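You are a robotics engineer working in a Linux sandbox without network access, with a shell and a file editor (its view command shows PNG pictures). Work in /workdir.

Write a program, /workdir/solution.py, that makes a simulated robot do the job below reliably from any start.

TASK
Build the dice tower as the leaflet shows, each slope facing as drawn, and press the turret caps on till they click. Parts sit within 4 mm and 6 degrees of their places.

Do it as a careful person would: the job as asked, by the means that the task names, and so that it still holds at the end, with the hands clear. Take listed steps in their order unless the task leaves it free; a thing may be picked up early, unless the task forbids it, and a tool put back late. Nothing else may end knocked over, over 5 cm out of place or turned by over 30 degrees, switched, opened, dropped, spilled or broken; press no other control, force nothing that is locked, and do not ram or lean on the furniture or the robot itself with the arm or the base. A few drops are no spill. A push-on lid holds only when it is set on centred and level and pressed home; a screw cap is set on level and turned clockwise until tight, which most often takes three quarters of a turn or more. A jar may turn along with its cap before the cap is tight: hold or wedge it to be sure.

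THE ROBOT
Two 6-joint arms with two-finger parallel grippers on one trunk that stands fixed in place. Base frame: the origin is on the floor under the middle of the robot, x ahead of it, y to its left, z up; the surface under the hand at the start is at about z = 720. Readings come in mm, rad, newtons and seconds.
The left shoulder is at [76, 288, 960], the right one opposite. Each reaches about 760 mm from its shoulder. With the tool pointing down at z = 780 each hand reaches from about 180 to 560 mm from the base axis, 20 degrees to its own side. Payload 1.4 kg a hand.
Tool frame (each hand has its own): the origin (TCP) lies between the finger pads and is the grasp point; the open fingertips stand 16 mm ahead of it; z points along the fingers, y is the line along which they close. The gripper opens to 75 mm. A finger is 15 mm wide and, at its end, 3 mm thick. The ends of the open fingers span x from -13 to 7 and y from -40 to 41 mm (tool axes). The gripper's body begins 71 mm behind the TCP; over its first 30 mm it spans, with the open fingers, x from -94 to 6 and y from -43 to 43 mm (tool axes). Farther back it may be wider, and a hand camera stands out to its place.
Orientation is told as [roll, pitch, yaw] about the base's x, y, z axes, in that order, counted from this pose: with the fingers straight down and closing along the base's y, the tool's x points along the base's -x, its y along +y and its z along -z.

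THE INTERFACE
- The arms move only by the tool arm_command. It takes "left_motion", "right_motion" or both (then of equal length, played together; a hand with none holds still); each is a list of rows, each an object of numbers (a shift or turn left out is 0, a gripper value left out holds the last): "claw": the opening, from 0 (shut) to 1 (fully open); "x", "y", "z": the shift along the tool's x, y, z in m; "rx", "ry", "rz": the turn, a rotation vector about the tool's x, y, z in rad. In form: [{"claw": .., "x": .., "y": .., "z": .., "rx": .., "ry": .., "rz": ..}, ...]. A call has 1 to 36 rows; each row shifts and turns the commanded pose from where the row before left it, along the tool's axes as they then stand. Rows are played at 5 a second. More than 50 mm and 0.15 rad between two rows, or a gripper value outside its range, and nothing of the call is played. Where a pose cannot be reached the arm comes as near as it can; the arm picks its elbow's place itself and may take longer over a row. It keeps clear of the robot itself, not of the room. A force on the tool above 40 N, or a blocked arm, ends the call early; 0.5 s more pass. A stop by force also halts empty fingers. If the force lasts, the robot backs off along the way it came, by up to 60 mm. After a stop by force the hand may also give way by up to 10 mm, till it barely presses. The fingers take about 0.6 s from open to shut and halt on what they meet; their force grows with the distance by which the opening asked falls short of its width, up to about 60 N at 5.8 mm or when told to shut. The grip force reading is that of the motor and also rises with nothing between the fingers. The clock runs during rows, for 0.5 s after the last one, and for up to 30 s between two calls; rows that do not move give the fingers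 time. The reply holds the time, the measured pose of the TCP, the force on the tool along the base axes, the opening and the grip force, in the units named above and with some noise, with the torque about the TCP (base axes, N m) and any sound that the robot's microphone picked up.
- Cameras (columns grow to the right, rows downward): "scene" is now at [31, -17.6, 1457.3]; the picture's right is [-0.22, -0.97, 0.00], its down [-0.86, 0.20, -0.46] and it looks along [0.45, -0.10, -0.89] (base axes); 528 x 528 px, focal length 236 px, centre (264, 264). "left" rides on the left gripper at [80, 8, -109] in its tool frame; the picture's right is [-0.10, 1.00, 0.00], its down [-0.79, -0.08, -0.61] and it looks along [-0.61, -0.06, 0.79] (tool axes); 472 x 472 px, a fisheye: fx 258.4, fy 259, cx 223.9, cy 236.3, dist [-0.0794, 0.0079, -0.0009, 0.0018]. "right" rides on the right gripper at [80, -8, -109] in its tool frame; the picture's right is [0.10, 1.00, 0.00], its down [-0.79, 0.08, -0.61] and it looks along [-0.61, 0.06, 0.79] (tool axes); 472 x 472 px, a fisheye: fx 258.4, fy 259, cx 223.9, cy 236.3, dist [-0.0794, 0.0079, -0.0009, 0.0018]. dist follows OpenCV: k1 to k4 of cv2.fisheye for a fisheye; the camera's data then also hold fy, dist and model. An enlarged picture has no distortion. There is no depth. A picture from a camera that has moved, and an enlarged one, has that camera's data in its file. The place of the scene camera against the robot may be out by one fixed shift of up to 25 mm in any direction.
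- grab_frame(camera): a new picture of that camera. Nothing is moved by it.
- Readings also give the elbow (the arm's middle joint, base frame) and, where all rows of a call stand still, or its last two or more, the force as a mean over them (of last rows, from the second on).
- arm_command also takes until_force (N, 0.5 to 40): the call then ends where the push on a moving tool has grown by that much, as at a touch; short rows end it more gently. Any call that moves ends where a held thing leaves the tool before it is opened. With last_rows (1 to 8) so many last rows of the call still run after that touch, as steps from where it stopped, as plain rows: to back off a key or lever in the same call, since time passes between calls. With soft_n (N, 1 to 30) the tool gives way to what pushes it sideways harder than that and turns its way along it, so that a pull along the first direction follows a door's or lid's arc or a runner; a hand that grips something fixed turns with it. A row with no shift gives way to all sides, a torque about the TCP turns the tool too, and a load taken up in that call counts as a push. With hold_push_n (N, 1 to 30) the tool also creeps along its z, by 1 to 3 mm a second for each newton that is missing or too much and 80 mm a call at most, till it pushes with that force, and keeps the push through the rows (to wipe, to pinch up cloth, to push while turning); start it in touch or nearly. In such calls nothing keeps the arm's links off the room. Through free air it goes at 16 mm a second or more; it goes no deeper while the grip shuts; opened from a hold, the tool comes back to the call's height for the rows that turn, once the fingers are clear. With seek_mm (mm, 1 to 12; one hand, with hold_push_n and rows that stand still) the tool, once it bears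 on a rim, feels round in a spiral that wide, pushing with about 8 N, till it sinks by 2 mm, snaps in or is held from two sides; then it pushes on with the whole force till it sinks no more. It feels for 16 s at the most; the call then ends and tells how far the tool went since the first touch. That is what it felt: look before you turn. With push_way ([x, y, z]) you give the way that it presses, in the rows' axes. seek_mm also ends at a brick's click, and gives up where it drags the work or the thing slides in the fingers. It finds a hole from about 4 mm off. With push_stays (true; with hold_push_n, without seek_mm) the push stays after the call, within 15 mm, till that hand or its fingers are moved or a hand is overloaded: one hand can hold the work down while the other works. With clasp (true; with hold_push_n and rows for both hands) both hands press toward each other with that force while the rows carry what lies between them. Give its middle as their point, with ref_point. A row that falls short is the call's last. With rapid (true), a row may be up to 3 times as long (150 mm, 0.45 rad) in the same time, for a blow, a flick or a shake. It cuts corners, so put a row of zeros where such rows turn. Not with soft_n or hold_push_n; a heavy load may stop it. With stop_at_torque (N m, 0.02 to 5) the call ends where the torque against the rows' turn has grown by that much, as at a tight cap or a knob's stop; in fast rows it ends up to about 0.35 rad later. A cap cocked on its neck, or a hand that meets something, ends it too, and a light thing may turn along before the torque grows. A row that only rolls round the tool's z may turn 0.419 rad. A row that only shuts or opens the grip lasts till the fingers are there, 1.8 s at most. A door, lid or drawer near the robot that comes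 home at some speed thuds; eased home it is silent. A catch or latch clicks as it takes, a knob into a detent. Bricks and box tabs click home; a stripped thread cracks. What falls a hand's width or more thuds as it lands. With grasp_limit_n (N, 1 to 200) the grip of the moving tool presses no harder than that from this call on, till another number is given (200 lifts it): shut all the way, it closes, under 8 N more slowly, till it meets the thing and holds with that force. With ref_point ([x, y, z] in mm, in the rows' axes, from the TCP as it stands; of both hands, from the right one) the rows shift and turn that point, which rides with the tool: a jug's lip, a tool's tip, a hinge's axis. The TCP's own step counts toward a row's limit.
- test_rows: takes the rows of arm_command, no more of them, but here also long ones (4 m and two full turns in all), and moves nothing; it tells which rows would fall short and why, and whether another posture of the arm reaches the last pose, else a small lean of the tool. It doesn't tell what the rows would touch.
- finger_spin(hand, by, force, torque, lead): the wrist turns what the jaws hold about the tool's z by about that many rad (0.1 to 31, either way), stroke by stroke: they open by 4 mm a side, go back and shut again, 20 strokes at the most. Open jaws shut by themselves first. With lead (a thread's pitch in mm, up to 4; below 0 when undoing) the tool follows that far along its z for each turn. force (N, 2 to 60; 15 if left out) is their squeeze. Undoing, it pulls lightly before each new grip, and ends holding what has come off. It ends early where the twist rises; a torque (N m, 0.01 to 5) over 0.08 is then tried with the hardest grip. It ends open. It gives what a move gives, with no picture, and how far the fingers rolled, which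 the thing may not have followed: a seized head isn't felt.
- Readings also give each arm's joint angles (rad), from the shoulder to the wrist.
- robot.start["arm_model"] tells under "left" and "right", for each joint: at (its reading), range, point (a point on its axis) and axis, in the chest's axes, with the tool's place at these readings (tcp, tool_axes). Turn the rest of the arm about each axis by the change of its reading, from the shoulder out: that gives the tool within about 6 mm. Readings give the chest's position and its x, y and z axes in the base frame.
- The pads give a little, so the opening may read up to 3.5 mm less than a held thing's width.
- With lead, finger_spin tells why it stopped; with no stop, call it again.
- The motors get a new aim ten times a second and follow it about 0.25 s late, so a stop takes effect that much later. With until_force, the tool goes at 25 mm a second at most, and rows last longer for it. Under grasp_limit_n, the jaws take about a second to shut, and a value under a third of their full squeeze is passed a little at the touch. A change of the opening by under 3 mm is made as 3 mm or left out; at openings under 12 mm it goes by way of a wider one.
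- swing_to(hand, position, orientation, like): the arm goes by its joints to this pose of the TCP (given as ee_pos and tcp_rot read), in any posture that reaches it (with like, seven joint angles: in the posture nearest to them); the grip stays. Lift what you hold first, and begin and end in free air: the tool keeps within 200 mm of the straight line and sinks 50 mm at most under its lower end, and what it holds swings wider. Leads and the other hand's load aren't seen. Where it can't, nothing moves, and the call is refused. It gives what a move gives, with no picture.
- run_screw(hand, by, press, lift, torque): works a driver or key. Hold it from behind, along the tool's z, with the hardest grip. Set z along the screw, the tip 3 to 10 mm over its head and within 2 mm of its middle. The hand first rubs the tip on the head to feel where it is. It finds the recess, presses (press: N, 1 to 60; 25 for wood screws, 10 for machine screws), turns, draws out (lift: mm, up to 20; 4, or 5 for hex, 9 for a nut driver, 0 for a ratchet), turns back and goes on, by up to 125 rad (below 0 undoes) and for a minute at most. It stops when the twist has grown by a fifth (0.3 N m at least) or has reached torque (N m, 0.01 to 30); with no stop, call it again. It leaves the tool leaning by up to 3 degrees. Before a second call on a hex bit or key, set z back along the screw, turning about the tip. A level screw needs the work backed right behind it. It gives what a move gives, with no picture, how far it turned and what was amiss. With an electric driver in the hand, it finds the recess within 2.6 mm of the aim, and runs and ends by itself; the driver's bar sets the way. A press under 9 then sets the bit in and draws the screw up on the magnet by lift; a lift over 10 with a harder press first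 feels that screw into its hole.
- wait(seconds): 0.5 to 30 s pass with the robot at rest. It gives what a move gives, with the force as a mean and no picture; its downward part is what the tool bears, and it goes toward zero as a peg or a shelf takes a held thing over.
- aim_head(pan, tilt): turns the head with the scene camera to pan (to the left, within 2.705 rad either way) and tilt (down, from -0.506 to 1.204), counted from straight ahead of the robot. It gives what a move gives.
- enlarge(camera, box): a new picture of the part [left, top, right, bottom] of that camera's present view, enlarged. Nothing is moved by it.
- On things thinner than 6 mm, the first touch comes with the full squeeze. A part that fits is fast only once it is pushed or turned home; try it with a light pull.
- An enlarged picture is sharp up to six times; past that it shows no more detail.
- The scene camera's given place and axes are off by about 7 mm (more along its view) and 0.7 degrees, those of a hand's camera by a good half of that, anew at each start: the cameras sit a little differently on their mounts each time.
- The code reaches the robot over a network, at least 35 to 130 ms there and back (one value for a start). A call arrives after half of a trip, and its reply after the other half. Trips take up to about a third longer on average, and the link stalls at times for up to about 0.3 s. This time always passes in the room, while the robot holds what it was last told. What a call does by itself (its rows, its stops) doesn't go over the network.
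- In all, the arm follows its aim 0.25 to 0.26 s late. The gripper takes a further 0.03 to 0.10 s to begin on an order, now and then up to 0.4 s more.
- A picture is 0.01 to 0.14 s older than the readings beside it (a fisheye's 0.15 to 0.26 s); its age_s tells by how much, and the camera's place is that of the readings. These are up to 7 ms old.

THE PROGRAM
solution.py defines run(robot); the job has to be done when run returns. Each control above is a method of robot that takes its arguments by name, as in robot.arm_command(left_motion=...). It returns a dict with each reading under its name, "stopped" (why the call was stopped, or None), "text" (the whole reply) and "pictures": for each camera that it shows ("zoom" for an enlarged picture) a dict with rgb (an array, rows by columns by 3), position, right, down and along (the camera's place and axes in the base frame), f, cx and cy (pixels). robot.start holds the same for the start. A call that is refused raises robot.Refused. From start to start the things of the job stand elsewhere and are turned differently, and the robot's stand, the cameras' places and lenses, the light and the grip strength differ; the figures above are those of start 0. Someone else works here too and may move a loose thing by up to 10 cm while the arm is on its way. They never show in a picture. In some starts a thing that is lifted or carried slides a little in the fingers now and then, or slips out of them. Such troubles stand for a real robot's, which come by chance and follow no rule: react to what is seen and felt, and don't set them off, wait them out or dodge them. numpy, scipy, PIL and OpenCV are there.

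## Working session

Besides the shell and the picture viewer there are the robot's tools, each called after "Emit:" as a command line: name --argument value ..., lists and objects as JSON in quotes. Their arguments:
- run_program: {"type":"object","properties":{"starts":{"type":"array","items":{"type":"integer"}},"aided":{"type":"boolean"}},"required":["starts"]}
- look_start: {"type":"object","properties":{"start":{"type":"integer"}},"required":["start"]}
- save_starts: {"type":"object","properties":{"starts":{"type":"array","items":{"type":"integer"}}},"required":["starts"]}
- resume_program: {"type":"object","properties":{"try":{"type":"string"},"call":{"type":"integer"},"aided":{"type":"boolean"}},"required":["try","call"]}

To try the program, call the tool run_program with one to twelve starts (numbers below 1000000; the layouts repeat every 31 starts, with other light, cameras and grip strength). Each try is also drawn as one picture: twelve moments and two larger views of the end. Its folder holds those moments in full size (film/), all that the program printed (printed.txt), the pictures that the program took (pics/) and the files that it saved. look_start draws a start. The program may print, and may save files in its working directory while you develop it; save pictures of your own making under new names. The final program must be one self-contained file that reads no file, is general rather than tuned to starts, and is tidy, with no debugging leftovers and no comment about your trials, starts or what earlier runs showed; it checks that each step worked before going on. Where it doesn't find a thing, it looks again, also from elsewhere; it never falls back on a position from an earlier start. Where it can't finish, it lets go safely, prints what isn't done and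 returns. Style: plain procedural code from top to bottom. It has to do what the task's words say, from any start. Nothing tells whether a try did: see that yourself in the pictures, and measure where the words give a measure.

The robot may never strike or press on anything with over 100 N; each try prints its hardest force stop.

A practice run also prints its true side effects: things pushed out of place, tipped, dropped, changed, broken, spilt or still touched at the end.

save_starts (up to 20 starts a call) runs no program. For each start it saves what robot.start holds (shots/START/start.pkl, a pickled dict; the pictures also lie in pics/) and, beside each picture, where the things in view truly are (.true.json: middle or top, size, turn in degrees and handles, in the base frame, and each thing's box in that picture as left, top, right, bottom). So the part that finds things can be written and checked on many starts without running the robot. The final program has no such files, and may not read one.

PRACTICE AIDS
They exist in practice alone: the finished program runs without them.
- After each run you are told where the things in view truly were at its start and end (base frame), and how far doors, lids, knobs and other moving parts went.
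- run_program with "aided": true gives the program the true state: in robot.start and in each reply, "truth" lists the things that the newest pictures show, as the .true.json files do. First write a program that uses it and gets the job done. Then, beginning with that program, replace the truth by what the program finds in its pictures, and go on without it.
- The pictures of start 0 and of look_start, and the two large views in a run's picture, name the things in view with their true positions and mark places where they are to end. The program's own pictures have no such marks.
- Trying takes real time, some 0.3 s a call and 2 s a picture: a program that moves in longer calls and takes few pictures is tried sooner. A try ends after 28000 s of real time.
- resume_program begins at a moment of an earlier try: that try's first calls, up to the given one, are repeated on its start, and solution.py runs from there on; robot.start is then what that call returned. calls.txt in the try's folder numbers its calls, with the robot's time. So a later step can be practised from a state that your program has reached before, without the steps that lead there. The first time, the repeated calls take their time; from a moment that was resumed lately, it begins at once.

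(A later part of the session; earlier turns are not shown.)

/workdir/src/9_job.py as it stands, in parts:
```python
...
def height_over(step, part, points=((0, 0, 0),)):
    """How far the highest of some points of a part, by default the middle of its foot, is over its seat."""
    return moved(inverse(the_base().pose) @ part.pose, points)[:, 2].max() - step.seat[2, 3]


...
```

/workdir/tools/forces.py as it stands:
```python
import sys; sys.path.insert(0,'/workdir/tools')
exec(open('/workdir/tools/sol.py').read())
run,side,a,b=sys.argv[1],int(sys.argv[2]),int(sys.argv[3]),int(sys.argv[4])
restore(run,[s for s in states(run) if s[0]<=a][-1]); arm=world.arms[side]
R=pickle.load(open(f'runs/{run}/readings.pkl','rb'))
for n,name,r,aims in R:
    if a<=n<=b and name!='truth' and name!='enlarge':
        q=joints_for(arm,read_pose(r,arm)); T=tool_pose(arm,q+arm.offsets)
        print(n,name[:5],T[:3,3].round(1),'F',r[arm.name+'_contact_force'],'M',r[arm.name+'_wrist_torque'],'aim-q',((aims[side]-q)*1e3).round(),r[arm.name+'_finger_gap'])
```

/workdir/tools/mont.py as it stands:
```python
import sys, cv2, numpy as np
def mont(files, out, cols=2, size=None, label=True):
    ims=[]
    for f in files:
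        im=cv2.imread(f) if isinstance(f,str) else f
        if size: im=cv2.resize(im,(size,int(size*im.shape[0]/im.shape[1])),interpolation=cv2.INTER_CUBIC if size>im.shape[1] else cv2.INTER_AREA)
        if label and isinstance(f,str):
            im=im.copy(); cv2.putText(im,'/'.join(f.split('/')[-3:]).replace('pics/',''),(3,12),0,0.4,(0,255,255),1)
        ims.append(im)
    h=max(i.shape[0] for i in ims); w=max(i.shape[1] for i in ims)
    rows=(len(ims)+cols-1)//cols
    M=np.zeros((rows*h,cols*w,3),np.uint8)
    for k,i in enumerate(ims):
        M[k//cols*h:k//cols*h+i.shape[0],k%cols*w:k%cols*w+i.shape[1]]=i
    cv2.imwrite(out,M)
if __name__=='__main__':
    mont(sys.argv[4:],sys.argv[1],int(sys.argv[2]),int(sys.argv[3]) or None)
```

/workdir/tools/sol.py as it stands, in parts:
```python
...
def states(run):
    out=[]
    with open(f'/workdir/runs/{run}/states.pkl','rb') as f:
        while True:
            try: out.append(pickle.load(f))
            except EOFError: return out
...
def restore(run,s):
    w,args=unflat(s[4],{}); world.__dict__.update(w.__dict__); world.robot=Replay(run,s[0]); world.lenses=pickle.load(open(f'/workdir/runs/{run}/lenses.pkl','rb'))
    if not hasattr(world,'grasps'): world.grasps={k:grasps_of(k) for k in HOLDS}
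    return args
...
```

```bash
cd /workdir && python3 tools/seats.py 021 022 | cut -c1-330; for s in 47 44 32; do echo == $s; n=$(grep -n "post_watch .* step16" runs/022_start$s/trace.txt | head -1 | awk '{print $1}' | cut -d: -f2); tools/show 022_start$s $n 9999 200 | sed 's/look_at_work .* \([0-9]*\/[0-9]*\) d /work \1 d /' | grep -v "line_up\|set_fing" | head -24; done
```

```text
ramp 24 median 89.5 low: 84T(22/44:165) 85T(21/10:156) 86T(22/32:156) 87T(21/2:171) 87T(22/2:129) 88T(21/12:264)
chute 46 median 90.0 low: 76T(22/2:205) 80T(21/18:264) 81T(22/32:195) 83T(22/37:159) 83T(22/44:228) 85T(21/2:281)
post 92 median 91.0 low: 81T(22/2:1751) 81T(22/44:443) 82T(21/0:367) 82T(22/45:427) 83T(22/12:589) 84T(21/2:472)
wall 48 median 90.0 low: 23F(21/2:928) 28F(22/17:547) 42F(21/2:924) 53F(22/17:543) 60T(22/10:552) 68T(21/17:538)
window 20 median 87.5 low: 68T(21/17:655) 76T(22/44:675) 81T(22/10:680) 83T(21/0:625) 84T(22/2:1977) 85T(21/12:756)
gate 24 median 90.0 low: 21F(22/2:2102) 25F(21/11:658) 27F(22/2:2098) 39F(21/11:654) 67T(21/11:733) 76T(22/17:833)
crown 20 median 84.0 low: 80T(21/0:714) 81T(21/11:769) 81T(21/18:808) 82T(21/4:765) 82T(22/10:815) 82T(22/17:878)
cap 76 median 90.0 low: 21T(22/2:2487) 34T(22/37:859) 39T(22/37:993) 69T(22/47:916) 76T(22/50:1131) 77T(22/17:1135)
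fence 17 median 88.0 low: 44F(22/47:1099) 47T(22/47:1104) 76T(22/44:1157) 85T(21/15:1323) 86T(21/11:1467) 86T(22/2:2536)
slope 73 jiggles needed [63 10] failed 0
post 107 jiggles needed [87  6  1] failed 13
     F [1.3, 1.6, 0.7, 0.9, 1.8] 22/12 507
     F [7.8, 8.0, 8.1, 8.3, 25.5] 22/2 499
     F [17.6, 17.6, 17.5, 17.2, 15.7] 22/2 602
     F [14.6, 14.6, 14.3, 14.3, 14.5] 22/2 705
     F [6.7, 6.7, 6.8, 7.2, 8.5] 22/2 825
     F [9.8, 10.0, 9.9, 10.0, 17.2] 22/2 928
     F [13.6, 13.7, 13.8, 14.0, 13.8] 22/2 1031
     F [11.2, 11.0, 11.5, 11.5, 11.7] 22/2 1134
     F [13.1, 13.2, 12.8, 13.0, 12.3] 22/2 1254
     F [12.2, 12.2, 12.2, 12.1, 12.5] 22/2 1357
     F [11.8, 11.7, 11.7, 11.5, 11.7] 22/2 1460
     F [11.7, 11.7, 11.8, 11.7, 11.5] 22/2 1563
     F [1.7, 2.0, 2.1, 2.3, 2.2] 22/2 1681
panel156 99 jiggles needed [95  4] failed 0
     T [5.7] 21/17 690
     T [4.4] 21/8 423
panel135 99 jiggles needed [93  2  1  2] failed 1
     T [4.7, 4.1] 21/11 634
     T [6.0] 21/12 631
     F [7.2, 9.4, 8.6, 8.2, 12.1] 21/2 781
     T [3.0, 8.9, 22.6] 21/2 867
     T [3.6, 11.8, 15.7] 21/2 909
     T [7.8] 22/2 1850
crown 20 jiggles needed [18  2] failed 0
cap 76 jiggles needed [73  3] failed 0
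     T [4.6] 21/17 844
     T [3.8] 21/17 1025
fence 20 jiggles needed [3 8 2 2 1 1] failed 3
     T [1.2, 1.2, 1.3] 21/11 1459
     F [2.4, 2.7, 3.1, 1.9, 3.1] 21/5 1202
     F [6.4, 6.3, 5.9, 5.6, 5.6] 21/5 1299
     T [2.3, 2.2, 2.3, 1.6] 21/5 1350
     T [1.6, 1.4, 1.1] 22/40 1027
     F [0.8, 1.3, 0.9, 1.2, 1.8] 22/44 1133
     T [1.3, 3.4, 4.7, 10.4, 15.7] 22/47 1089
== 47
1063 2091.0 = find_in_fingers True q 0.87 grip [-7.0 0.0 29.6 -177.8 0.2 -28.4]
1063 2091.0 post_watch right step16 
1064 2100.0 hover_at right step16 22 0.50 
1067 2100.0 = work 95/416 d [-0.7 -1.4 -2.4][-2.3 1.1 0.1] in base [173.3 0.7 63.3 -0.5 0.
1073 2106.8 = work 77/409 d [0.5 1.0 0.1][-0.2 -0.4 -0.1] in base [175.3 1.6 38.5 -2.1 -0
1078 2111.6 = work 80/403 d [-0.0 0.3 -0.7][-0.3 0.2 -0.1] in base [174.5 -0.8 34.1 -2.9 
1083 2116.5 = work 76/405 d [-0.1 -0.2 0.3][-0.0 0.0 0.0] in base [176.3 0.3 36.0 -2.6 -0
1085 2124.2 = jiggle 2.0 1.2 h 23.2 -> 22.7 top 23.7 off [1.2 -0.4]
1086 2128.2 = jiggle 2.0 1.8 h 22.7 -> 22.2 top 22.8 off [2.6 -2.2]
1087 2132.2 = jiggle 2.0 2.4 h 22.2 -> 22.1 top 22.2 off [3.3 -3.3]
1088 2136.1 = jiggle 2.0 3.0 h 22.1 -> 22.0 top 22.3 off [4.0 -9.6]
1089 2140.1 = jiggle 2.0 3.6 h 22.0 -> 15.7 top 15.9 off [3.7 -15.3]
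1089 2140.1 = enter True h 15.7
1089 2140.1 lower_to right step16 0 
1092 2148.3 = jiggle 3 1.9 h 5.3 -> 1.4 top 2.4 off [4.2 -14.4]
1092 2148.3 = lower_to True h 1.4
1093 2149.8 = push_on [0.0 0.0 -6.0] z 759.1 F[-0.4 0.5 4.7] h 0.7
1093 2149.8 let_go right 65 
1096 2155.3 check_seat right fence@[589 -210 726 76 1] step16 
1099 2155.3 = work 50/486 d [-1.4 0.3 -0.9][-2.4 -1.9 -3.4] in base [187.1 3.7 6.6 -5.0 
1099 2155.3 = note_if_seated False 44/318
1104 2169.8 = work 49/508 d [0.6 0.8 -3.6][2.0 0.3 0.2] in base [187.2 4.8 2.7 -2.7 -2.7 
1104 2169.8 = note_if_seated True 47/394
== 44
1109 2174.0 = find_in_fingers True q 0.78 grip [7.7 -0.4 38.7 -0.4 -158.7 -0.2]
1109 2174.0 post_watch right step16 
1110 2183.1 hover_at right step16 22 0.50 
1113 2183.1 = work 95/518 d [0.1 1.0 -2.3][-0.7 -0.4 0.2] in base [173.8 -3.6 63.3 -1.
1118 2188.4 = work 94/505 d [-0.0 0.3 -0.6][-0.0 0.0 -0.0] in base [175.6 0.4 32.3 -1.2
1127 2199.9 = work 93/526 d [-0.1 -0.1 0.3][0.0 0.0 0.0] in base [175.6 1.6 37.3 -1.1
1129 2207.5 = jiggle 2.0 1.2 h 22.4 -> 21.3 top 21.8 off [0.6 0.6]
1130 2211.5 = jiggle 2.0 1.8 h 21.3 -> 20.7 top 21.2 off [1.2 -0.5]
1131 2215.4 = jiggle 2.0 2.4 h 20.7 -> 20.4 top 20.9 off [0.5 -0.7]
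1132 2219.4 = jiggle 2.0 3.0 h 20.4 -> 20.2 top 21.0 off [-0.1 -1.2]
1133 2223.4 = jiggle 2.0 3.6 h 20.2 -> 20.2 top 21.0 off [-0.1 -1.8]
1133 2223.4 = enter False h 20.2
1134 2225.5 hover_at right step16 22 0.50 
1137 2225.5 = work 94/525 d [0.1 0.1 -0.1][0.1 -0.0 -0.0] in base [175.7 0.8 42.2 -1.
1146 2236.8 = work 94/505 d [-0.1 -0.2 0.2][0.0 0.0 -0.0] in base [174.6 0.8 34.1 -1
1148 2244.6 = jiggle 2.0 1.2 h 22.7 -> 21.1 top 21.4 off [0.8 1.4]
1149 2248.6 = jiggle 2.0 1.8 h 21.1 -> 14.3 top 14.5 off [1.1 1.2]
1149 2248.6 = enter True h 14.3
1149 2248.6 lower_to right step16 0 
1150 2250.6 = lower_to True h 0.2
1151 2252.2 = push_on [0.0 0.0 -6.0] z 767.2 F[0.1 0.8 3.8] h -1.2
1151 2252.2 let_go right 65 
1154 2257.5 check_seat right fence@[549 -129 726 77 0] step16 
1157 2257.5 = work 78/415 d [1.1 -1.7 0.4][-0.1 -1.5 -0.1] in base [175.1 -3.5 7.0 -1.0
== 32
1052 2068.2 = find_in_fingers True q 0.86 grip [8.2 -0.2 29.2 177.2 0.3 -31.6]
1052 2068.2 post_watch right step16 
1053 2076.3 hover_at right step16 22 0.50 
1056 2076.3 = work 97/511 d [-0.2 -0.2 0.7][0.2 -0.3 0.3] in base [176.8 -4.6 69.3 0.1 
1060 2080.4 = work 77/511 d [0.2 0.2 0.4][0.3 0.2 -0.3] in base [177.2 2.7 40.5 2.0 1.5
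1065 2085.5 = work 95/513 d [-0.1 0.0 -0.9][-0.2 -0.3 0.2] in base [174.5 0.9 33.9 1.3
1067 2093.7 = jiggle 2.0 1.2 h 21.1 -> 13.9 top 14.9 off [0.1 -1.4]
1067 2093.7 = enter True h 13.9
1067 2093.7 lower_to right step16 0 
1068 2095.8 = lower_to True h 0.9
1069 2097.4 = push_on [0.0 0.0 -6.0] z 756.4 F[1.3 0.7 7.4] h -0.9
1069 2097.4 let_go right 65 
1072 2103.1 check_seat right fence@[533 -86 726 -103 1] step16 
1075 2103.1 = work 91/521 d [1.2 -0.4 1.6][-0.1 -0.7 -0.1] in base [174.7 -0.3 8.5 0.6 0.
1075 2103.1 = note_if_seated True 91/517
```

```bash
cd /workdir && sed -i "s/T\[:3,3\].round(1),'F'/T[:3,3].round(1),'yaw %.1f'%np.degrees(np.arctan2(-T[0,1],T[1,1])),'F'/" tools/forces.py && python3 tools/forces.py 022_start17 1 519 540; tools/show 022_start2 2060 2102 230 | grep -v line_up;  python3 tools/forces.py 022_start2 1 2080 2096; tools/show 021_start11 620 658 230 | grep -v line_up
```

```text
519 arm_c [ 433.2  -12.8 1013.9] yaw -27.0 F [1.1, 1.7, 0.1] M [-0.02, 0.0, 0.0] aim-q [  2.   2. -17.   9.   1.   0.] 3.1
520 arm_c [ 433.1  -13.  1013.6] yaw -26.8 F [0.5, 1.3, 0.6] M [0.01, 0.01, -0.01] aim-q [  3.  -1. -13.   4.   4.   2.] 3.1
524 arm_c [ 433.3  -12.5 1007.7] yaw -26.9 F [0.0, 1.0, 0.2] M [-0.01, 0.02, 0.0] aim-q [  2.   2. -11.   1.   4.   0.] 3.1
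525 arm_c [430.8 -11.3 975.8] yaw -27.5 F [0.4, -0.1, -1.9] M [-0.01, -0.01, 0.04] aim-q [ -2.   6. -31.  14.   2.  -2.] 3.1
526 arm_c [431.8 -11.  943.8] yaw -27.5 F [-0.9, -2.1, -1.4] M [-0.02, -0.04, -0.02] aim-q [  1.   0. -22.  11.   7.   0.] 3.1
527 arm_c [432.2 -11.1 915.6] yaw -27.5 F [-0.2, -1.0, 0.1] M [-0.02, 0.07, 0.02] aim-q [ 2.  1. -8. -4.  4.  2.] 3.1
528 arm_c [430.7 -10.3 890.6] yaw -27.3 F [-1.9, -0.3, 0.9] M [0.01, 0.11, 0.0] aim-q [ -3.  11. -14.  -4.   1.   3.] 3.1
529 arm_c [431.4 -10.3 885.9] yaw -27.4 F [-2.6, -0.5, 2.8] M [-0.03, 0.17, -0.05] aim-q [ -1.  24.  -4. -19.   1.   2.] 3.1
530 arm_c [430.3 -10.5 885.5] yaw -27.3 F [0.5, -0.3, 2.8] M [0.03, 0.02, -0.06] aim-q [  2.  40.  -4.  16. -21.  -0.] 3.1
531 arm_c [432.5 -10.4 885.3] yaw -27.1 F [-1.8, -0.8, 3.3] M [-0.01, 0.1, -0.05] aim-q [ -1.  25. -13.  -2.  -4.  12.] 3.1
532 arm_c [430.7 -10.  883.9] yaw -27.0 F [-0.6, 0.3, 4.1] M [0.03, -0.01, -0.03] aim-q [ -1.  48.   7.  23. -41.  -2.] 3.1
533 arm_c [432.3 -10.7 884.7] yaw -27.3 F [-3.0, -2.2, 1.9] M [-0.03, 0.09, -0.02] aim-q [ -1.  24. -13.  -4.  -5.   8.] 3.1
534 arm_c [430.1  -9.9 882.5] yaw -27.1 F [0.0, -0.8, 6.8] M [0.0, -0.04, -0.03] aim-q [ -2.  58.  13.  33. -58.  -6.] 3.1
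535 arm_c [432.3 -11.1 883.9] yaw -27.5 F [-1.7, 0.0, 3.7] M [-0.03, 0.14, -0.04] aim-q [ -2.  21. -12.  -7.  -8.   1.] 3.1
536 arm_c [430.  -10.1 880.6] yaw -27.3 F [-0.4, -0.7, 8.0] M [0.05, 0.0, -0.02] aim-q [ -2.  68.  16.  49. -76.  -4.] 3.1
537 arm_c [430.9 -10.6 881.9] yaw -27.6 F [1.5, 1.5, 4.2] M [-0.05, -0.07, -0.08] aim-q [  4.  33.  14.  27. -52.  -5.] 3.1
538 arm_c [431.5 -10.8 883.5] yaw -27.6 F [0.6, -0.5, 1.8] M [0.02, 0.04, -0.06] aim-q [  3.   5. -12.   8.  -5.   2.] 3.1
539 arm_c [431.3 -10.4 883.5] yaw -27.6 F [0.1, 0.1, 0.1] M [0.03, 0.0, 0.0] aim-q [  2.   4. -11.   7.  -5.   0.] 12.9
540 arm_c [430.4 -11.7 963.1] yaw -27.6 F [0.6, 0.2, 0.1] M [-0.02, 0.02, -0.02] aim-q [  4.   2. -11.  -1.   2.   3.] 12.9
2064 3392.6 = look_at_work 85/716 78/725 89/460 91/620 93/1200 76/148 90/295 91/246 96/598 77/95 88/33 74/390 d [0.3 0.9 0.4][0.6 -0.1 -0.0] in base [45.4 1.8 160.8 0.7 -0.1 90.7]
2070 3398.9 = look_at_work 86/712 81/711 88/456 90/615 92/1189 75/150 90/289 93/246 96/593 76/97 88/33 69/389 d [-0.2 -1.0 0.7][-0.6 0.1 0.0] in base [46.1 -0.0 162.4 0.0 0.3 90.6]
2078 3408.5 = look_at_work 87/710 80/708 88/456 92/620 92/1189 75/149 90/295 93/247 97/595 76/95 76/33 72/388 d [0.0 0.1 -0.4][0.0 -0.0 -0.0] in base [45.9 0.2 162.1 0.2 0.3 90.3]
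2079 3411.8 = enter True h 128.5
2079 3411.8 lower_to right step10 0 
2085 3427.2 = jiggle 3 1.9 h 11.1 -> 10.4 top 10.5 off [-2.8 -0.6]
2087 3432.9 = jiggle 5 2.4 h 10.4 -> 9.3 top 9.4 off [-2.5 -0.3]
2089 3439.0 = jiggle 7 2.9 h 9.7 -> 8.2 top 8.3 off [-3.3 -0.5]
2091 3444.9 = jiggle 9 3.4 h 8.3 -> 6.4 top 6.5 off [-3.5 -0.8]
2091 3444.9 = lower_to True h 6.4
2092 3446.5 = push_on [0.0 0.0 -6.0] z 874.9 F[-1.8 0.9 4.3] h 7.3
2092 3446.5 let_go right 80 
2094 3449.6 = set_fingers 13.0 -> 13.0
2095 3452.1 check_seat right gate@[429 -125 751 76 0] step10 
2098 3452.1 = look_at_work 74/824 47/686 37/612 55/503 37/1390 71/146 46/219 93/270 70/562 51/45 0/0 75/189 d [2.1 2.1 0.7][1.6 -0.8 -4.3] in base [48.0 -1.3 30.8 0.8 -1.6 84.9]
2098 3452.1 = note_if_seated False 27/133
2102 3456.4 = look_at_work 76/806 54/734 41/625 43/710 36/1206 60/136 56/212 80/259 69/512 0/0 0/0 75/205 d [-1.0 0.5 -1.7][-0.5 0.3 -0.5] in base [47.5 0.9 28.9 0.8 -1.3 84.7]
2102 3456.4 = note_if_seated False 21/253
2102 3456.4 RAISE check_seat Trouble('the gate does not sit right') 
2102 3456.4 back_off left 
2102 3456.4 back_off right 
2080 arm_c [ 429.5 -128.4  965.8] yaw 72.6 F [0.8, -0.4, 0.2] M [0.01, 0.02, 0.0] aim-q [-0. -5. -4. -0. -8.  7.] 2.9
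2081 arm_c [ 429.6 -127.   933.6] yaw 72.4 F [-0.9, 0.1, 0.1] M [-0.03, 0.01, -0.03] aim-q [ -1. -11.  -3.   2.  -4.   2.] 2.9
2082 arm_c [ 429.2 -127.8  901.3] yaw 72.3 F [0.0, -0.2, -0.1] M [-0.02, 0.01, -0.01] aim-q [  0. -10.  -5.   2.  -7.   1.] 2.9
2083 arm_c [ 429.  -127.8  880.5] yaw 72.3 F [-0.2, -1.7, 4.5] M [-0.13, 0.14, -0.01] aim-q [ -0.   9.  17. -36.  -9.   2.] 2.9
2084 arm_c [ 429.4 -128.1  878.7] yaw 72.2 F [-0.8, -1.1, 6.3] M [-0.14, 0.19, 0.03] aim-q [  2.  17.  26. -52.  -8.   1.] 2.9
2085 arm_c [ 429.1 -129.   878. ] yaw 72.0 F [-1.8, 0.0, 3.9] M [0.0, 0.01, -0.03] aim-q [-1. 32.  9. 11.  3. -0.] 2.9
2086 arm_c [ 428.8 -127.5  878. ] yaw 72.3 F [0.2, -0.4, 6.1] M [-0.15, 0.18, 0.0] aim-q [  0.  19.  20. -46.  -7.   0.] 2.9
2087 arm_c [ 428.9 -128.6  876.9] yaw 72.1 F [-1.8, 0.1, 6.6] M [-0.03, 0.07, 0.0] aim-q [-0. 38. 20. 19. 10.  1.] 2.9
2088 arm_c [ 429.  -127.3  877.3] yaw 72.2 F [-1.3, -1.7, 6.9] M [-0.15, 0.16, -0.03] aim-q [ -0.  16.  20. -44.  -8.  -1.] 2.9
2089 arm_c [ 429.  -129.2  875.8] yaw 71.9 F [-0.7, -0.6, 8.0] M [0.0, 0.03, -0.01] aim-q [ 1. 49. 25. 30. 17.  0.] 2.9
2090 arm_c [ 429.2 -127.7  875.9] yaw 72.0 F [-0.2, -1.7, 6.3] M [-0.12, 0.18, -0.04] aim-q [  1.  15.  15. -36.  -8.  -3.] 2.9
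2091 arm_c [ 429.4 -129.5  874. ] yaw 71.8 F [-1.1, 0.1, 9.5] M [0.01, 0.01, 0.01] aim-q [ 1. 56. 34. 38. 25.  0.] 2.9
2092 arm_c [ 429.9 -130.   874.9] yaw 71.7 F [-1.8, 0.9, 4.3] M [0.07, -0.01, -0.04] aim-q [-1. 23. 23. 23. 14.  1.] 2.9
2093 arm_c [ 430.1 -129.1  875.7] yaw 71.7 F [-2.0, -1.0, 1.9] M [-0.07, 0.02, -0.05] aim-q [-3. -3.  0.  1. -2. -1.] 2.9
2094 arm_c [ 430.1 -129.1  875.7] yaw 71.7 F [-0.4, -0.9, -0.4] M [-0.02, -0.03, -0.02] aim-q [-3. -3.  0.  1. -2. -1.] 13.0
2095 arm_c [ 428.1 -129.6  954.4] yaw 71.8 F [-0.4, -1.1, 0.1] M [0.02, 0.01, 0.0] aim-q [ -3.   3. -14.   6.  -4.   3.] 13.0
 622 1212.4 = look_at_work 90/780 80/730 85/662 90/887 95/997 93/163 97/331 92/219 78/128 51/39 89/816 64/522 d [-0.6 0.5 4.3][0.3 0.1 0.7] in base [44.6 1.6 165.0 0.6 0.0 90.1] vs truth [-12.7 -2.3 4.2]
 631 1224.3 = look_at_work 91/784 78/666 89/657 90/887 94/992 96/175 97/331 93/221 78/128 82/40 90/817 65/513 d [0.1 -0.1 0.2][-0.1 -0.0 -0.0] in base [46.3 0.9 163.1 0.1 0.2 90.1] vs truth [-12.8 -2.3 4.6]
 633 1232.9 = jiggle 2.0 1.2 h 138.7 -> 133.0 top 133.2 off [2.0 -4.2]
 634 1236.9 = jiggle 2.0 1.8 h 133.0 -> 126.9 top 127.3 off [1.5 -3.8]
 634 1236.9 = enter True h 126.9
 634 1236.9 lower_to right step10 0 
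 641 1255.0 = jiggle 3 1.9 h 11.6 -> 7.5 top 8.1 off [4.1 -3.4]
 643 1260.8 = jiggle 5 2.4 h 7.5 -> 3.1 top 3.7 off [4.7 -4.0]
 645 1266.8 = jiggle 7 2.9 h 4.1 -> 2.3 top 2.9 off [4.5 -4.4]
 647 1272.7 = jiggle 9 3.4 h 3.9 -> 1.5 top 2.2 off [5.1 -4.5]
 647 1272.7 = lower_to True h 1.5
 648 1274.3 = push_on [0.0 0.0 -6.0] z 865.3 F[-0.4 -0.1 8.4] h 2.7
 648 1274.3 let_go right 80 
 650 1277.5 = set_fingers 13.0 -> 12.9
 651 1280.1 check_seat right gate@[451 -114 746 76 2] step10 
 654 1280.1 = look_at_work 90/874 62/671 85/944 90/825 93/1326 95/192 97/327 93/294 53/78 0/0 90/789 50/214 d [0.5 4.1 -1.1][2.4 -2.5 -3.8] in base [48.9 10.3 24.7 1.4 -5.0 85.2] vs truth [-14.5 -0.9 1.9]
 654 1280.1 = note_if_seated False 39/191
 658 1287.0 = look_at_work 88/928 65/778 88/861 88/820 93/1309 93/216 96/339 92/272 59/59 0/0 91/804 51/247 d [2.3 -0.7 0.1][-0.6 0.1 -6.2] in base [51.5 10.2 25.3 0.7 -4.6 78.8] vs truth [-12.5 -0.4 2.0]
 658 1287.0 = note_if_seated False 25/217
 658 1287.0 RAISE check_seat Trouble('the gate does not sit right') 
 658 1287.0 back_off left 
 658 1287.0 back_off right 
```

```bash
cd /workdir && tools/show 022_start17 478 506 230 | grep -v line_up; cat src/6_look.py; cat > /tmp/a.py <<'E'
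import sys; sys.path.insert(0,'/workdir/tools')
exec(open('/workdir/tools/sol.py').read())
for d in sorted(glob.glob('runs/02[12]_*')):
    run=d[5:]; out=[]; last=None
    S=states(run)
    for i,s in enumerate(S):
        if s[2]=='check_seat' and s[3] in (7,8,9,10,16) and S[i-1][2]=='look_at_work':
            a=restore(run,S[i-1]); arm=a[0]
            g=arm.grip[:3,1]*np.sign(arm.grip[1,1]); part=a[1]
            b=restore(run,s)
            out.append('%d%s(%.1f %.1f h%.0f)'%(s[3],arm.name[0],np.degrees(g[0]),np.degrees(g[2]),height_over(b[2],b[1])))
    print(run,*out)
E
python3 /tmp/a.py
```

```text
 480 916.2 = look_at_work 85/736 85/502 95/1315 94/635 94/347 92/810 91/419 94/1554 d [-0.1 1.1 0.3][-0.4 -0.2 -0.1] in base [-45.0 -45.0 8.5 -0.1 0.1 89.5]
 480 916.2 = note_if_seated True 94/1555
 480 916.2 do_step 7
 480 916.2 = plan_hop right grasp[0 0 127 4] T[566 -341 860 50] place[437 -6 744 -20] T[432 -4 876 50] q[-0.11 0.49 1.92 -0.14 -0.10 -0.09][0.87 0.60 1.58 0.57 0.80 1.06]
 481 925.5 take right wall@[572 -341 728 2 0] grasp[0 0 127 4] T[566 -341 860 50] 
 482 926.9 = set_fingers 24.0 -> 24.2
 484 932.4 = look_at_part True q 0.83 [3.4 -2.1 -1.5][-0.4 -0.0 -0.1] tilt 0.4
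 487 936.9 = look_at_part True q 0.79 [0.7 1.2 0.7][-0.0 -0.1 0.0] tilt 0.4
 494 948.4 = set_fingers 0.0 -> 3.1
 496 951.0 = find_in_fingers True q 0.80 grip [95.4 1.9 90.8 -4.6 -129.7 1.3]
 496 951.0 build_in right place[437 -6 744 -20] T[432 -4 876 50] 
 498 957.9 = find_in_fingers True q 0.72 grip [95.2 1.9 91.1 -3.9 -130.0 1.3]
 498 957.9 post_watch right step7 
 498 957.9 hover_at right step7 156 1.30 
 501 957.9 = look_at_work 86/348 90/717 95/758 89/601 86/593 82/303 94/881 85/260 90/322 d [-5.3 1.8 0.3][0.1 1.1 0.7] in base [-7.9 50.2 205.2 -0.4 0.8 4.4]
 506 964.5 = look_at_work 84/355 80/499 97/837 87/508 89/680 91/438 94/871 86/307 88/314 d [0.4 0.3 -0.1][-0.1 -0.5 0.5] in base [-0.0 46.1 184.6 0.6 -0.9 0.4]


# ---------------------------------------------------------------- taking pictures

def enlarged(camera, pose, points, radius):
    """An enlarged picture of what lies within a radius of some points, from a camera at this pose."""
    lens, local = world.lenses[camera], moved(inverse(pose), np.atleast_2d(points))
    angles = np.arctan2(length(local[:, :2]), local[:, 2])
    spread = angles * np.polyval([*lens["dist"][::-1], 1], angles ** 2) if "dist" in lens else np.tan(angles)
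    places = (lens["cx"], lens["cy"]) + lens["f"] * spread[:, None] * unit(local[:, :2])
    margins, size = lens["f"] * radius / length(local)[:, None], len(lens["rgb"])
    low, high = (places - margins).min(0), (places + margins).max(0)
    half = int(np.clip((high - low).max() / 2, size / 12, size / 3))
    left, top = np.clip((low + high) / 2, half, size - half).astype(int) - half
    box = [int(left), int(top), int(left) + 2 * half, int(top) + 2 * half]
    return world.robot.enlarge(camera=camera, box=box)["pictures"]["zoom"]


def hand_view(arm, points, radius, mm=0.0, degrees=0.0):
    pose = hand_pose(arm) @ arm.mount
    return as_view(enlarged(arm.name, pose, points, radius), hinge(pose, np.atleast_2d(points).mean(0), mm, degrees))


def head_view(point, radius, mm=0.0, degrees=0.0):
    return as_view(enlarged("scene", world.head, point, radius), hinge(world.head, point, mm, degrees))


def overview():
    """The whole table in one picture, put together from six enlarged ones."""
    places = [np.array([x, y, TABLE + 20]) for x in (330, 640) for y in (400, 0, -400)]
    tiles = [enlarged("scene", world.head, place, 0.31 * length(place - world.head[:3, 3])) for place in places]
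    corners = np.array([(-tile["cx"], -tile["cy"]) for tile in tiles])
    first = corners.min(0)
    width, height = (corners.max(0) - first + len(tiles[0]["rgb"])).astype(int)
    rgb = np.zeros((height, width, 3), np.uint8)
    for tile, corner in zip(tiles, corners):
        scale = tiles[0]["f"] / tile["f"]
        place = np.c_[np.eye(2) * scale, (corner + 0.5) * scale - 0.5 - first]
        cv2.warpAffine(tile["rgb"], place, (int(width), int(height)), rgb, cv2.INTER_CUBIC, cv2.BORDER_TRANSPARENT)
    return as_view(dict(rgb=rgb, f=tiles[0]["f"], cx=-first[0], cy=-first[1]), [link(world.head)])


# ---------------------------------------------------------------- calibration

def find_mount(arm):
    """Finds where the camera sits on the hand, from its picture of the open fingers."""
    pose = hand_pose(arm)
    picture = enlarged(arm.name, pose @ arm.mount, moved(pose, (0, 0, -15)), 75)
    view = as_view(picture, [link(arm.mount, (3, 3, 7), 0.3)])
    fingers = as_screens(finger_things(np.eye(4), arm.gap))
    search([view], fingers, view.chain[0], count=6000)
    fit([view], fingers, reaches=(3, 3, 2, 2))
    arm.mount = chained(view.chain)


def sight_base(arm, base, doubt):
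    """The joint readings and the base's pose before the hand's camera, or None if it doesn't show well."""
    middle = moved(base.pose, (50, 0, 30))
    view = hand_view(arm, middle, 170)
    screens = as_screens([thing for thing in world.things if thing is not base] + finger_things(hand_pose(arm), arm.gap))
    part = body(KINDS["base"].model, hinge(base.pose, middle, 5 * doubt, doubt))
    search([view], [part], part.chain[0], screens, 9000)
    fit([view], [part], screens, (5, 4, 3, 3, 2, 2))
    return (arm, arm.reading, inverse(chained(view.chain)) @ chained(part.chain)) if part.agree > 0.55 else None


def calibrate(sightings, base, mounts):
    """Finds the joint offsets, camera mounts and place of the base that explain the sightings best."""
    first, about = base.pose, shift(50, 0, 30)
    doubts = np.r_[np.tile([*[0.025] * 6, 0.7, 0.7, 1.2, 0.007, 0.007, 0.007], 2), 25, 25, 0.03]

    def misfit(scaled):
        values = scaled * doubts
        for arm, mount, own in zip(world.arms, mounts, values[:24].reshape(2, 12)):
            arm.offsets, arm.mount = own[:6], mount @ from_step(own[6:])
        base.pose = shift(*first[:2, 3] + values[24:26], TABLE) @ turn(Z, heading(first) + values[26])
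        errors = [to_step(inverse(base.pose @ about) @ tool_pose(arm, reading + arm.offsets) @ arm.mount @ seen @ about)
                  for arm, reading, seen in sightings]
        return np.r_[(np.array(errors) / (0.7, 0.7, 0.7, 0.003, 0.003, 0.003)).ravel(), scaled]

    if np.abs(misfit(least_squares(misfit, np.zeros(len(doubts)), loss="soft_l1", f_scale=2.0).x)).max() > 18:
        raise Trouble("the sightings of the base do not agree")


def calibrate_arms(base):
    """Looks at the base from several postures of each arm, and learns from that where the hands truly are."""
    for arm in world.arms:
        find_mount(arm)
    mounts, sightings = [arm.mount for arm in world.arms], []
    for arm in world.arms:
        postures, _ = viewpoints(arm, moved(base.pose, (50, 0, 30)), 280, 420, obstacles(arm), 45)
        apart, seen = span(postures, joints_now(arm)).max() - span(postures, joints_now(arm)), 0
        for _ in range(10):
            posture = postures[apart.argmax()]
            apart = span(postures, posture) if not seen else np.minimum(apart, span(postures, posture))
            travel(arm, posture)
            sighting = sight_base(arm, base, 3 if not seen else 1.5)
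            if sighting:
                sightings.append(sighting)
                calibrate(sightings, base, mounts)
                seen += 1
            if seen == 6:
                break
        park(arm)
        if seen < 3:
            raise Trouble(f"the {arm.name} hand's camera does not find the base")


def calibrate_head(view, base, rack, base_as_seen):
    """Shifts the head's camera so that it sees the base where the hands have found it."""
    correction = shift(*base.pose[:2, 3], 0) @ turn(Z, heading(base.pose) - heading(base_as_seen)) @ shift(
        *-base_as_seen[:2, 3], TABLE - base_as_seen[2, 3])
    view.chain, rough = hinge(correction @ world.head, base.pose[:3, 3], 5, 0.8), correction @ rack.pose
    bodies = [body(KINDS["base"].model, [link(base.pose)]),
              body(KINDS["full_rack"].model, [link(shift(*rough[:2, 3], TABLE) @ turn(Z, heading(rough)), (8, 8, 0), (0, 0, 1.5))])]
    search([view], bodies[:1], view.chain[0])
    search([view], bodies[1:], bodies[1].chain[0])
    fit([view], bodies)
    if min(item.agree for item in bodies) < 0.45:
        raise Trouble("the head does not see the base and the rack where they were")
    world.head, rack.pose = chained(view.chain), chained(bodies[1].chain)
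    view.chain = [link(world.head)]
021_start0 7r(0.4 0.1 h-1) 8r(0.4 0.1 h-1) 9r(0.3 0.1 h-0) 10r(0.5 0.0 h-1) 16r(0.5 0.3 h-1)
021_start10
021_start11 7r(-0.1 0.1 h-1) 8r(0.1 -0.2 h-1) 9r(-0.1 0.0 h-1) 10r(3.6 -2.4 h3) 10r(-0.0 -0.1 h-1) 16r(0.3 0.1 h-2)
021_start12 7r(0.1 0.2 h0) 8r(0.2 0.0 h-1) 9r(0.1 0.1 h-0) 10r(0.2 0.1 h-1)
021_start15 7r(0.0 0.4 h-0) 8r(0.2 0.1 h-1) 9r(0.0 0.3 h-1) 10r(0.1 0.3 h-1) 16r(0.3 0.4 h-1)
021_start17 7r(0.8 -0.0 h-1) 8r(0.7 0.1 h-0) 9r(0.5 0.2 h-0) 10r(0.7 0.3 h-1)
021_start18 7r(-0.7 0.6 h-0) 8r(0.2 -0.0 h-1) 9r(-0.1 0.2 h0) 10r(0.1 0.1 h-1)
021_start2 7r(0.4 0.3 h-1)
021_start3 7r(0.2 0.2 h-1) 8r(0.3 0.1 h-0) 9r(0.3 0.1 h-0) 10r(0.4 0.1 h-1) 16r(0.4 0.1 h-1)
021_start4 7r(0.3 0.2 h-0) 8r(0.4 -0.0 h-0) 9r(0.4 0.2 h-0) 10r(0.5 0.1 h-1) 16r(0.6 0.3 h0)
021_start5 7r(-0.2 0.6 h-1) 8r(0.5 -0.1 h-0) 9r(0.2 0.4 h0) 10r(0.4 0.2 h-1) 16r(0.5 0.2 h-1)
021_start8 7r(0.1 0.2 h-1) 8r(0.3 -0.1 h-1)
022_start10 7r(0.2 0.1 h-0) 8r(0.4 -0.2 h-0) 9r(0.3 0.0 h0) 10r(0.4 0.0 h3) 16r(0.5 0.2 h-1)
022_start12 7r(0.2 0.3 h-0) 8r(0.2 0.0 h-1) 9r(0.2 0.1 h0) 10r(0.3 0.1 h-0) 16r(0.3 0.2 h-1)
022_start17 7r(4.4 -4.4 h6) 7l(-0.2 -0.1 h-1) 8r(0.6 0.0 h-1) 9r(0.5 0.2 h-0) 10r(0.6 0.2 h-1) 16r(0.7 -0.1 h-1)
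022_start2 7r(0.5 0.2 h0) 8r(0.5 0.1 h-1) 9r(0.4 0.2 h-0) 10r(3.7 -1.7 h7) 10r(0.6 0.1 h-1) 16r(0.6 0.3 h-0)
022_start32 7r(-0.1 0.1 h-0) 8r(-0.0 -0.0 h-0) 9r(-0.3 0.0 h-0) 10r(0.0 -0.0 h3) 16r(-0.2 -0.1 h-1)
022_start37 7r(0.1 -0.1 h-1) 8r(0.1 -0.2 h-1) 9r(-0.2 0.0 h-0) 10r(0.0 -0.1 h3) 16r(0.2 0.1 h-1)
022_start38 7r(0.2 0.1 h-0) 8r(0.4 -0.2 h-0) 9r(0.3 -0.0 h-0) 10r(0.3 -0.1 h-1) 16r(0.5 0.2 h-0)
022_start40 7r(-0.2 0.1 h-0) 8r(0.1 -0.1 h-1) 9r(-0.1 -0.0 h-0) 10r(0.2 -0.1 h-1) 16r(0.2 0.1 h-1)
022_start44 7r(0.1 0.2 h-1) 8r(0.4 0.1 h-0) 9r(0.2 0.2 h-0) 10r(0.5 0.2 h-1) 16r(0.6 0.5 h-1)
022_start45 7r(0.9 0.6 h-1) 8r(1.0 0.4 h6)
022_start47 7r(-0.4 0.3 h0) 8r(0.2 -0.3 h-0) 9r(-0.1 0.1 h0) 10r(0.3 -0.3 h0) 16r(-0.1 0.3 h1)
022_start50 7r(0.1 0.5 h-1) 8r(0.2 -0.1 h-0) 9r(0.0 0.3 h-0) 10r(0.2 0.0 h-0)
```

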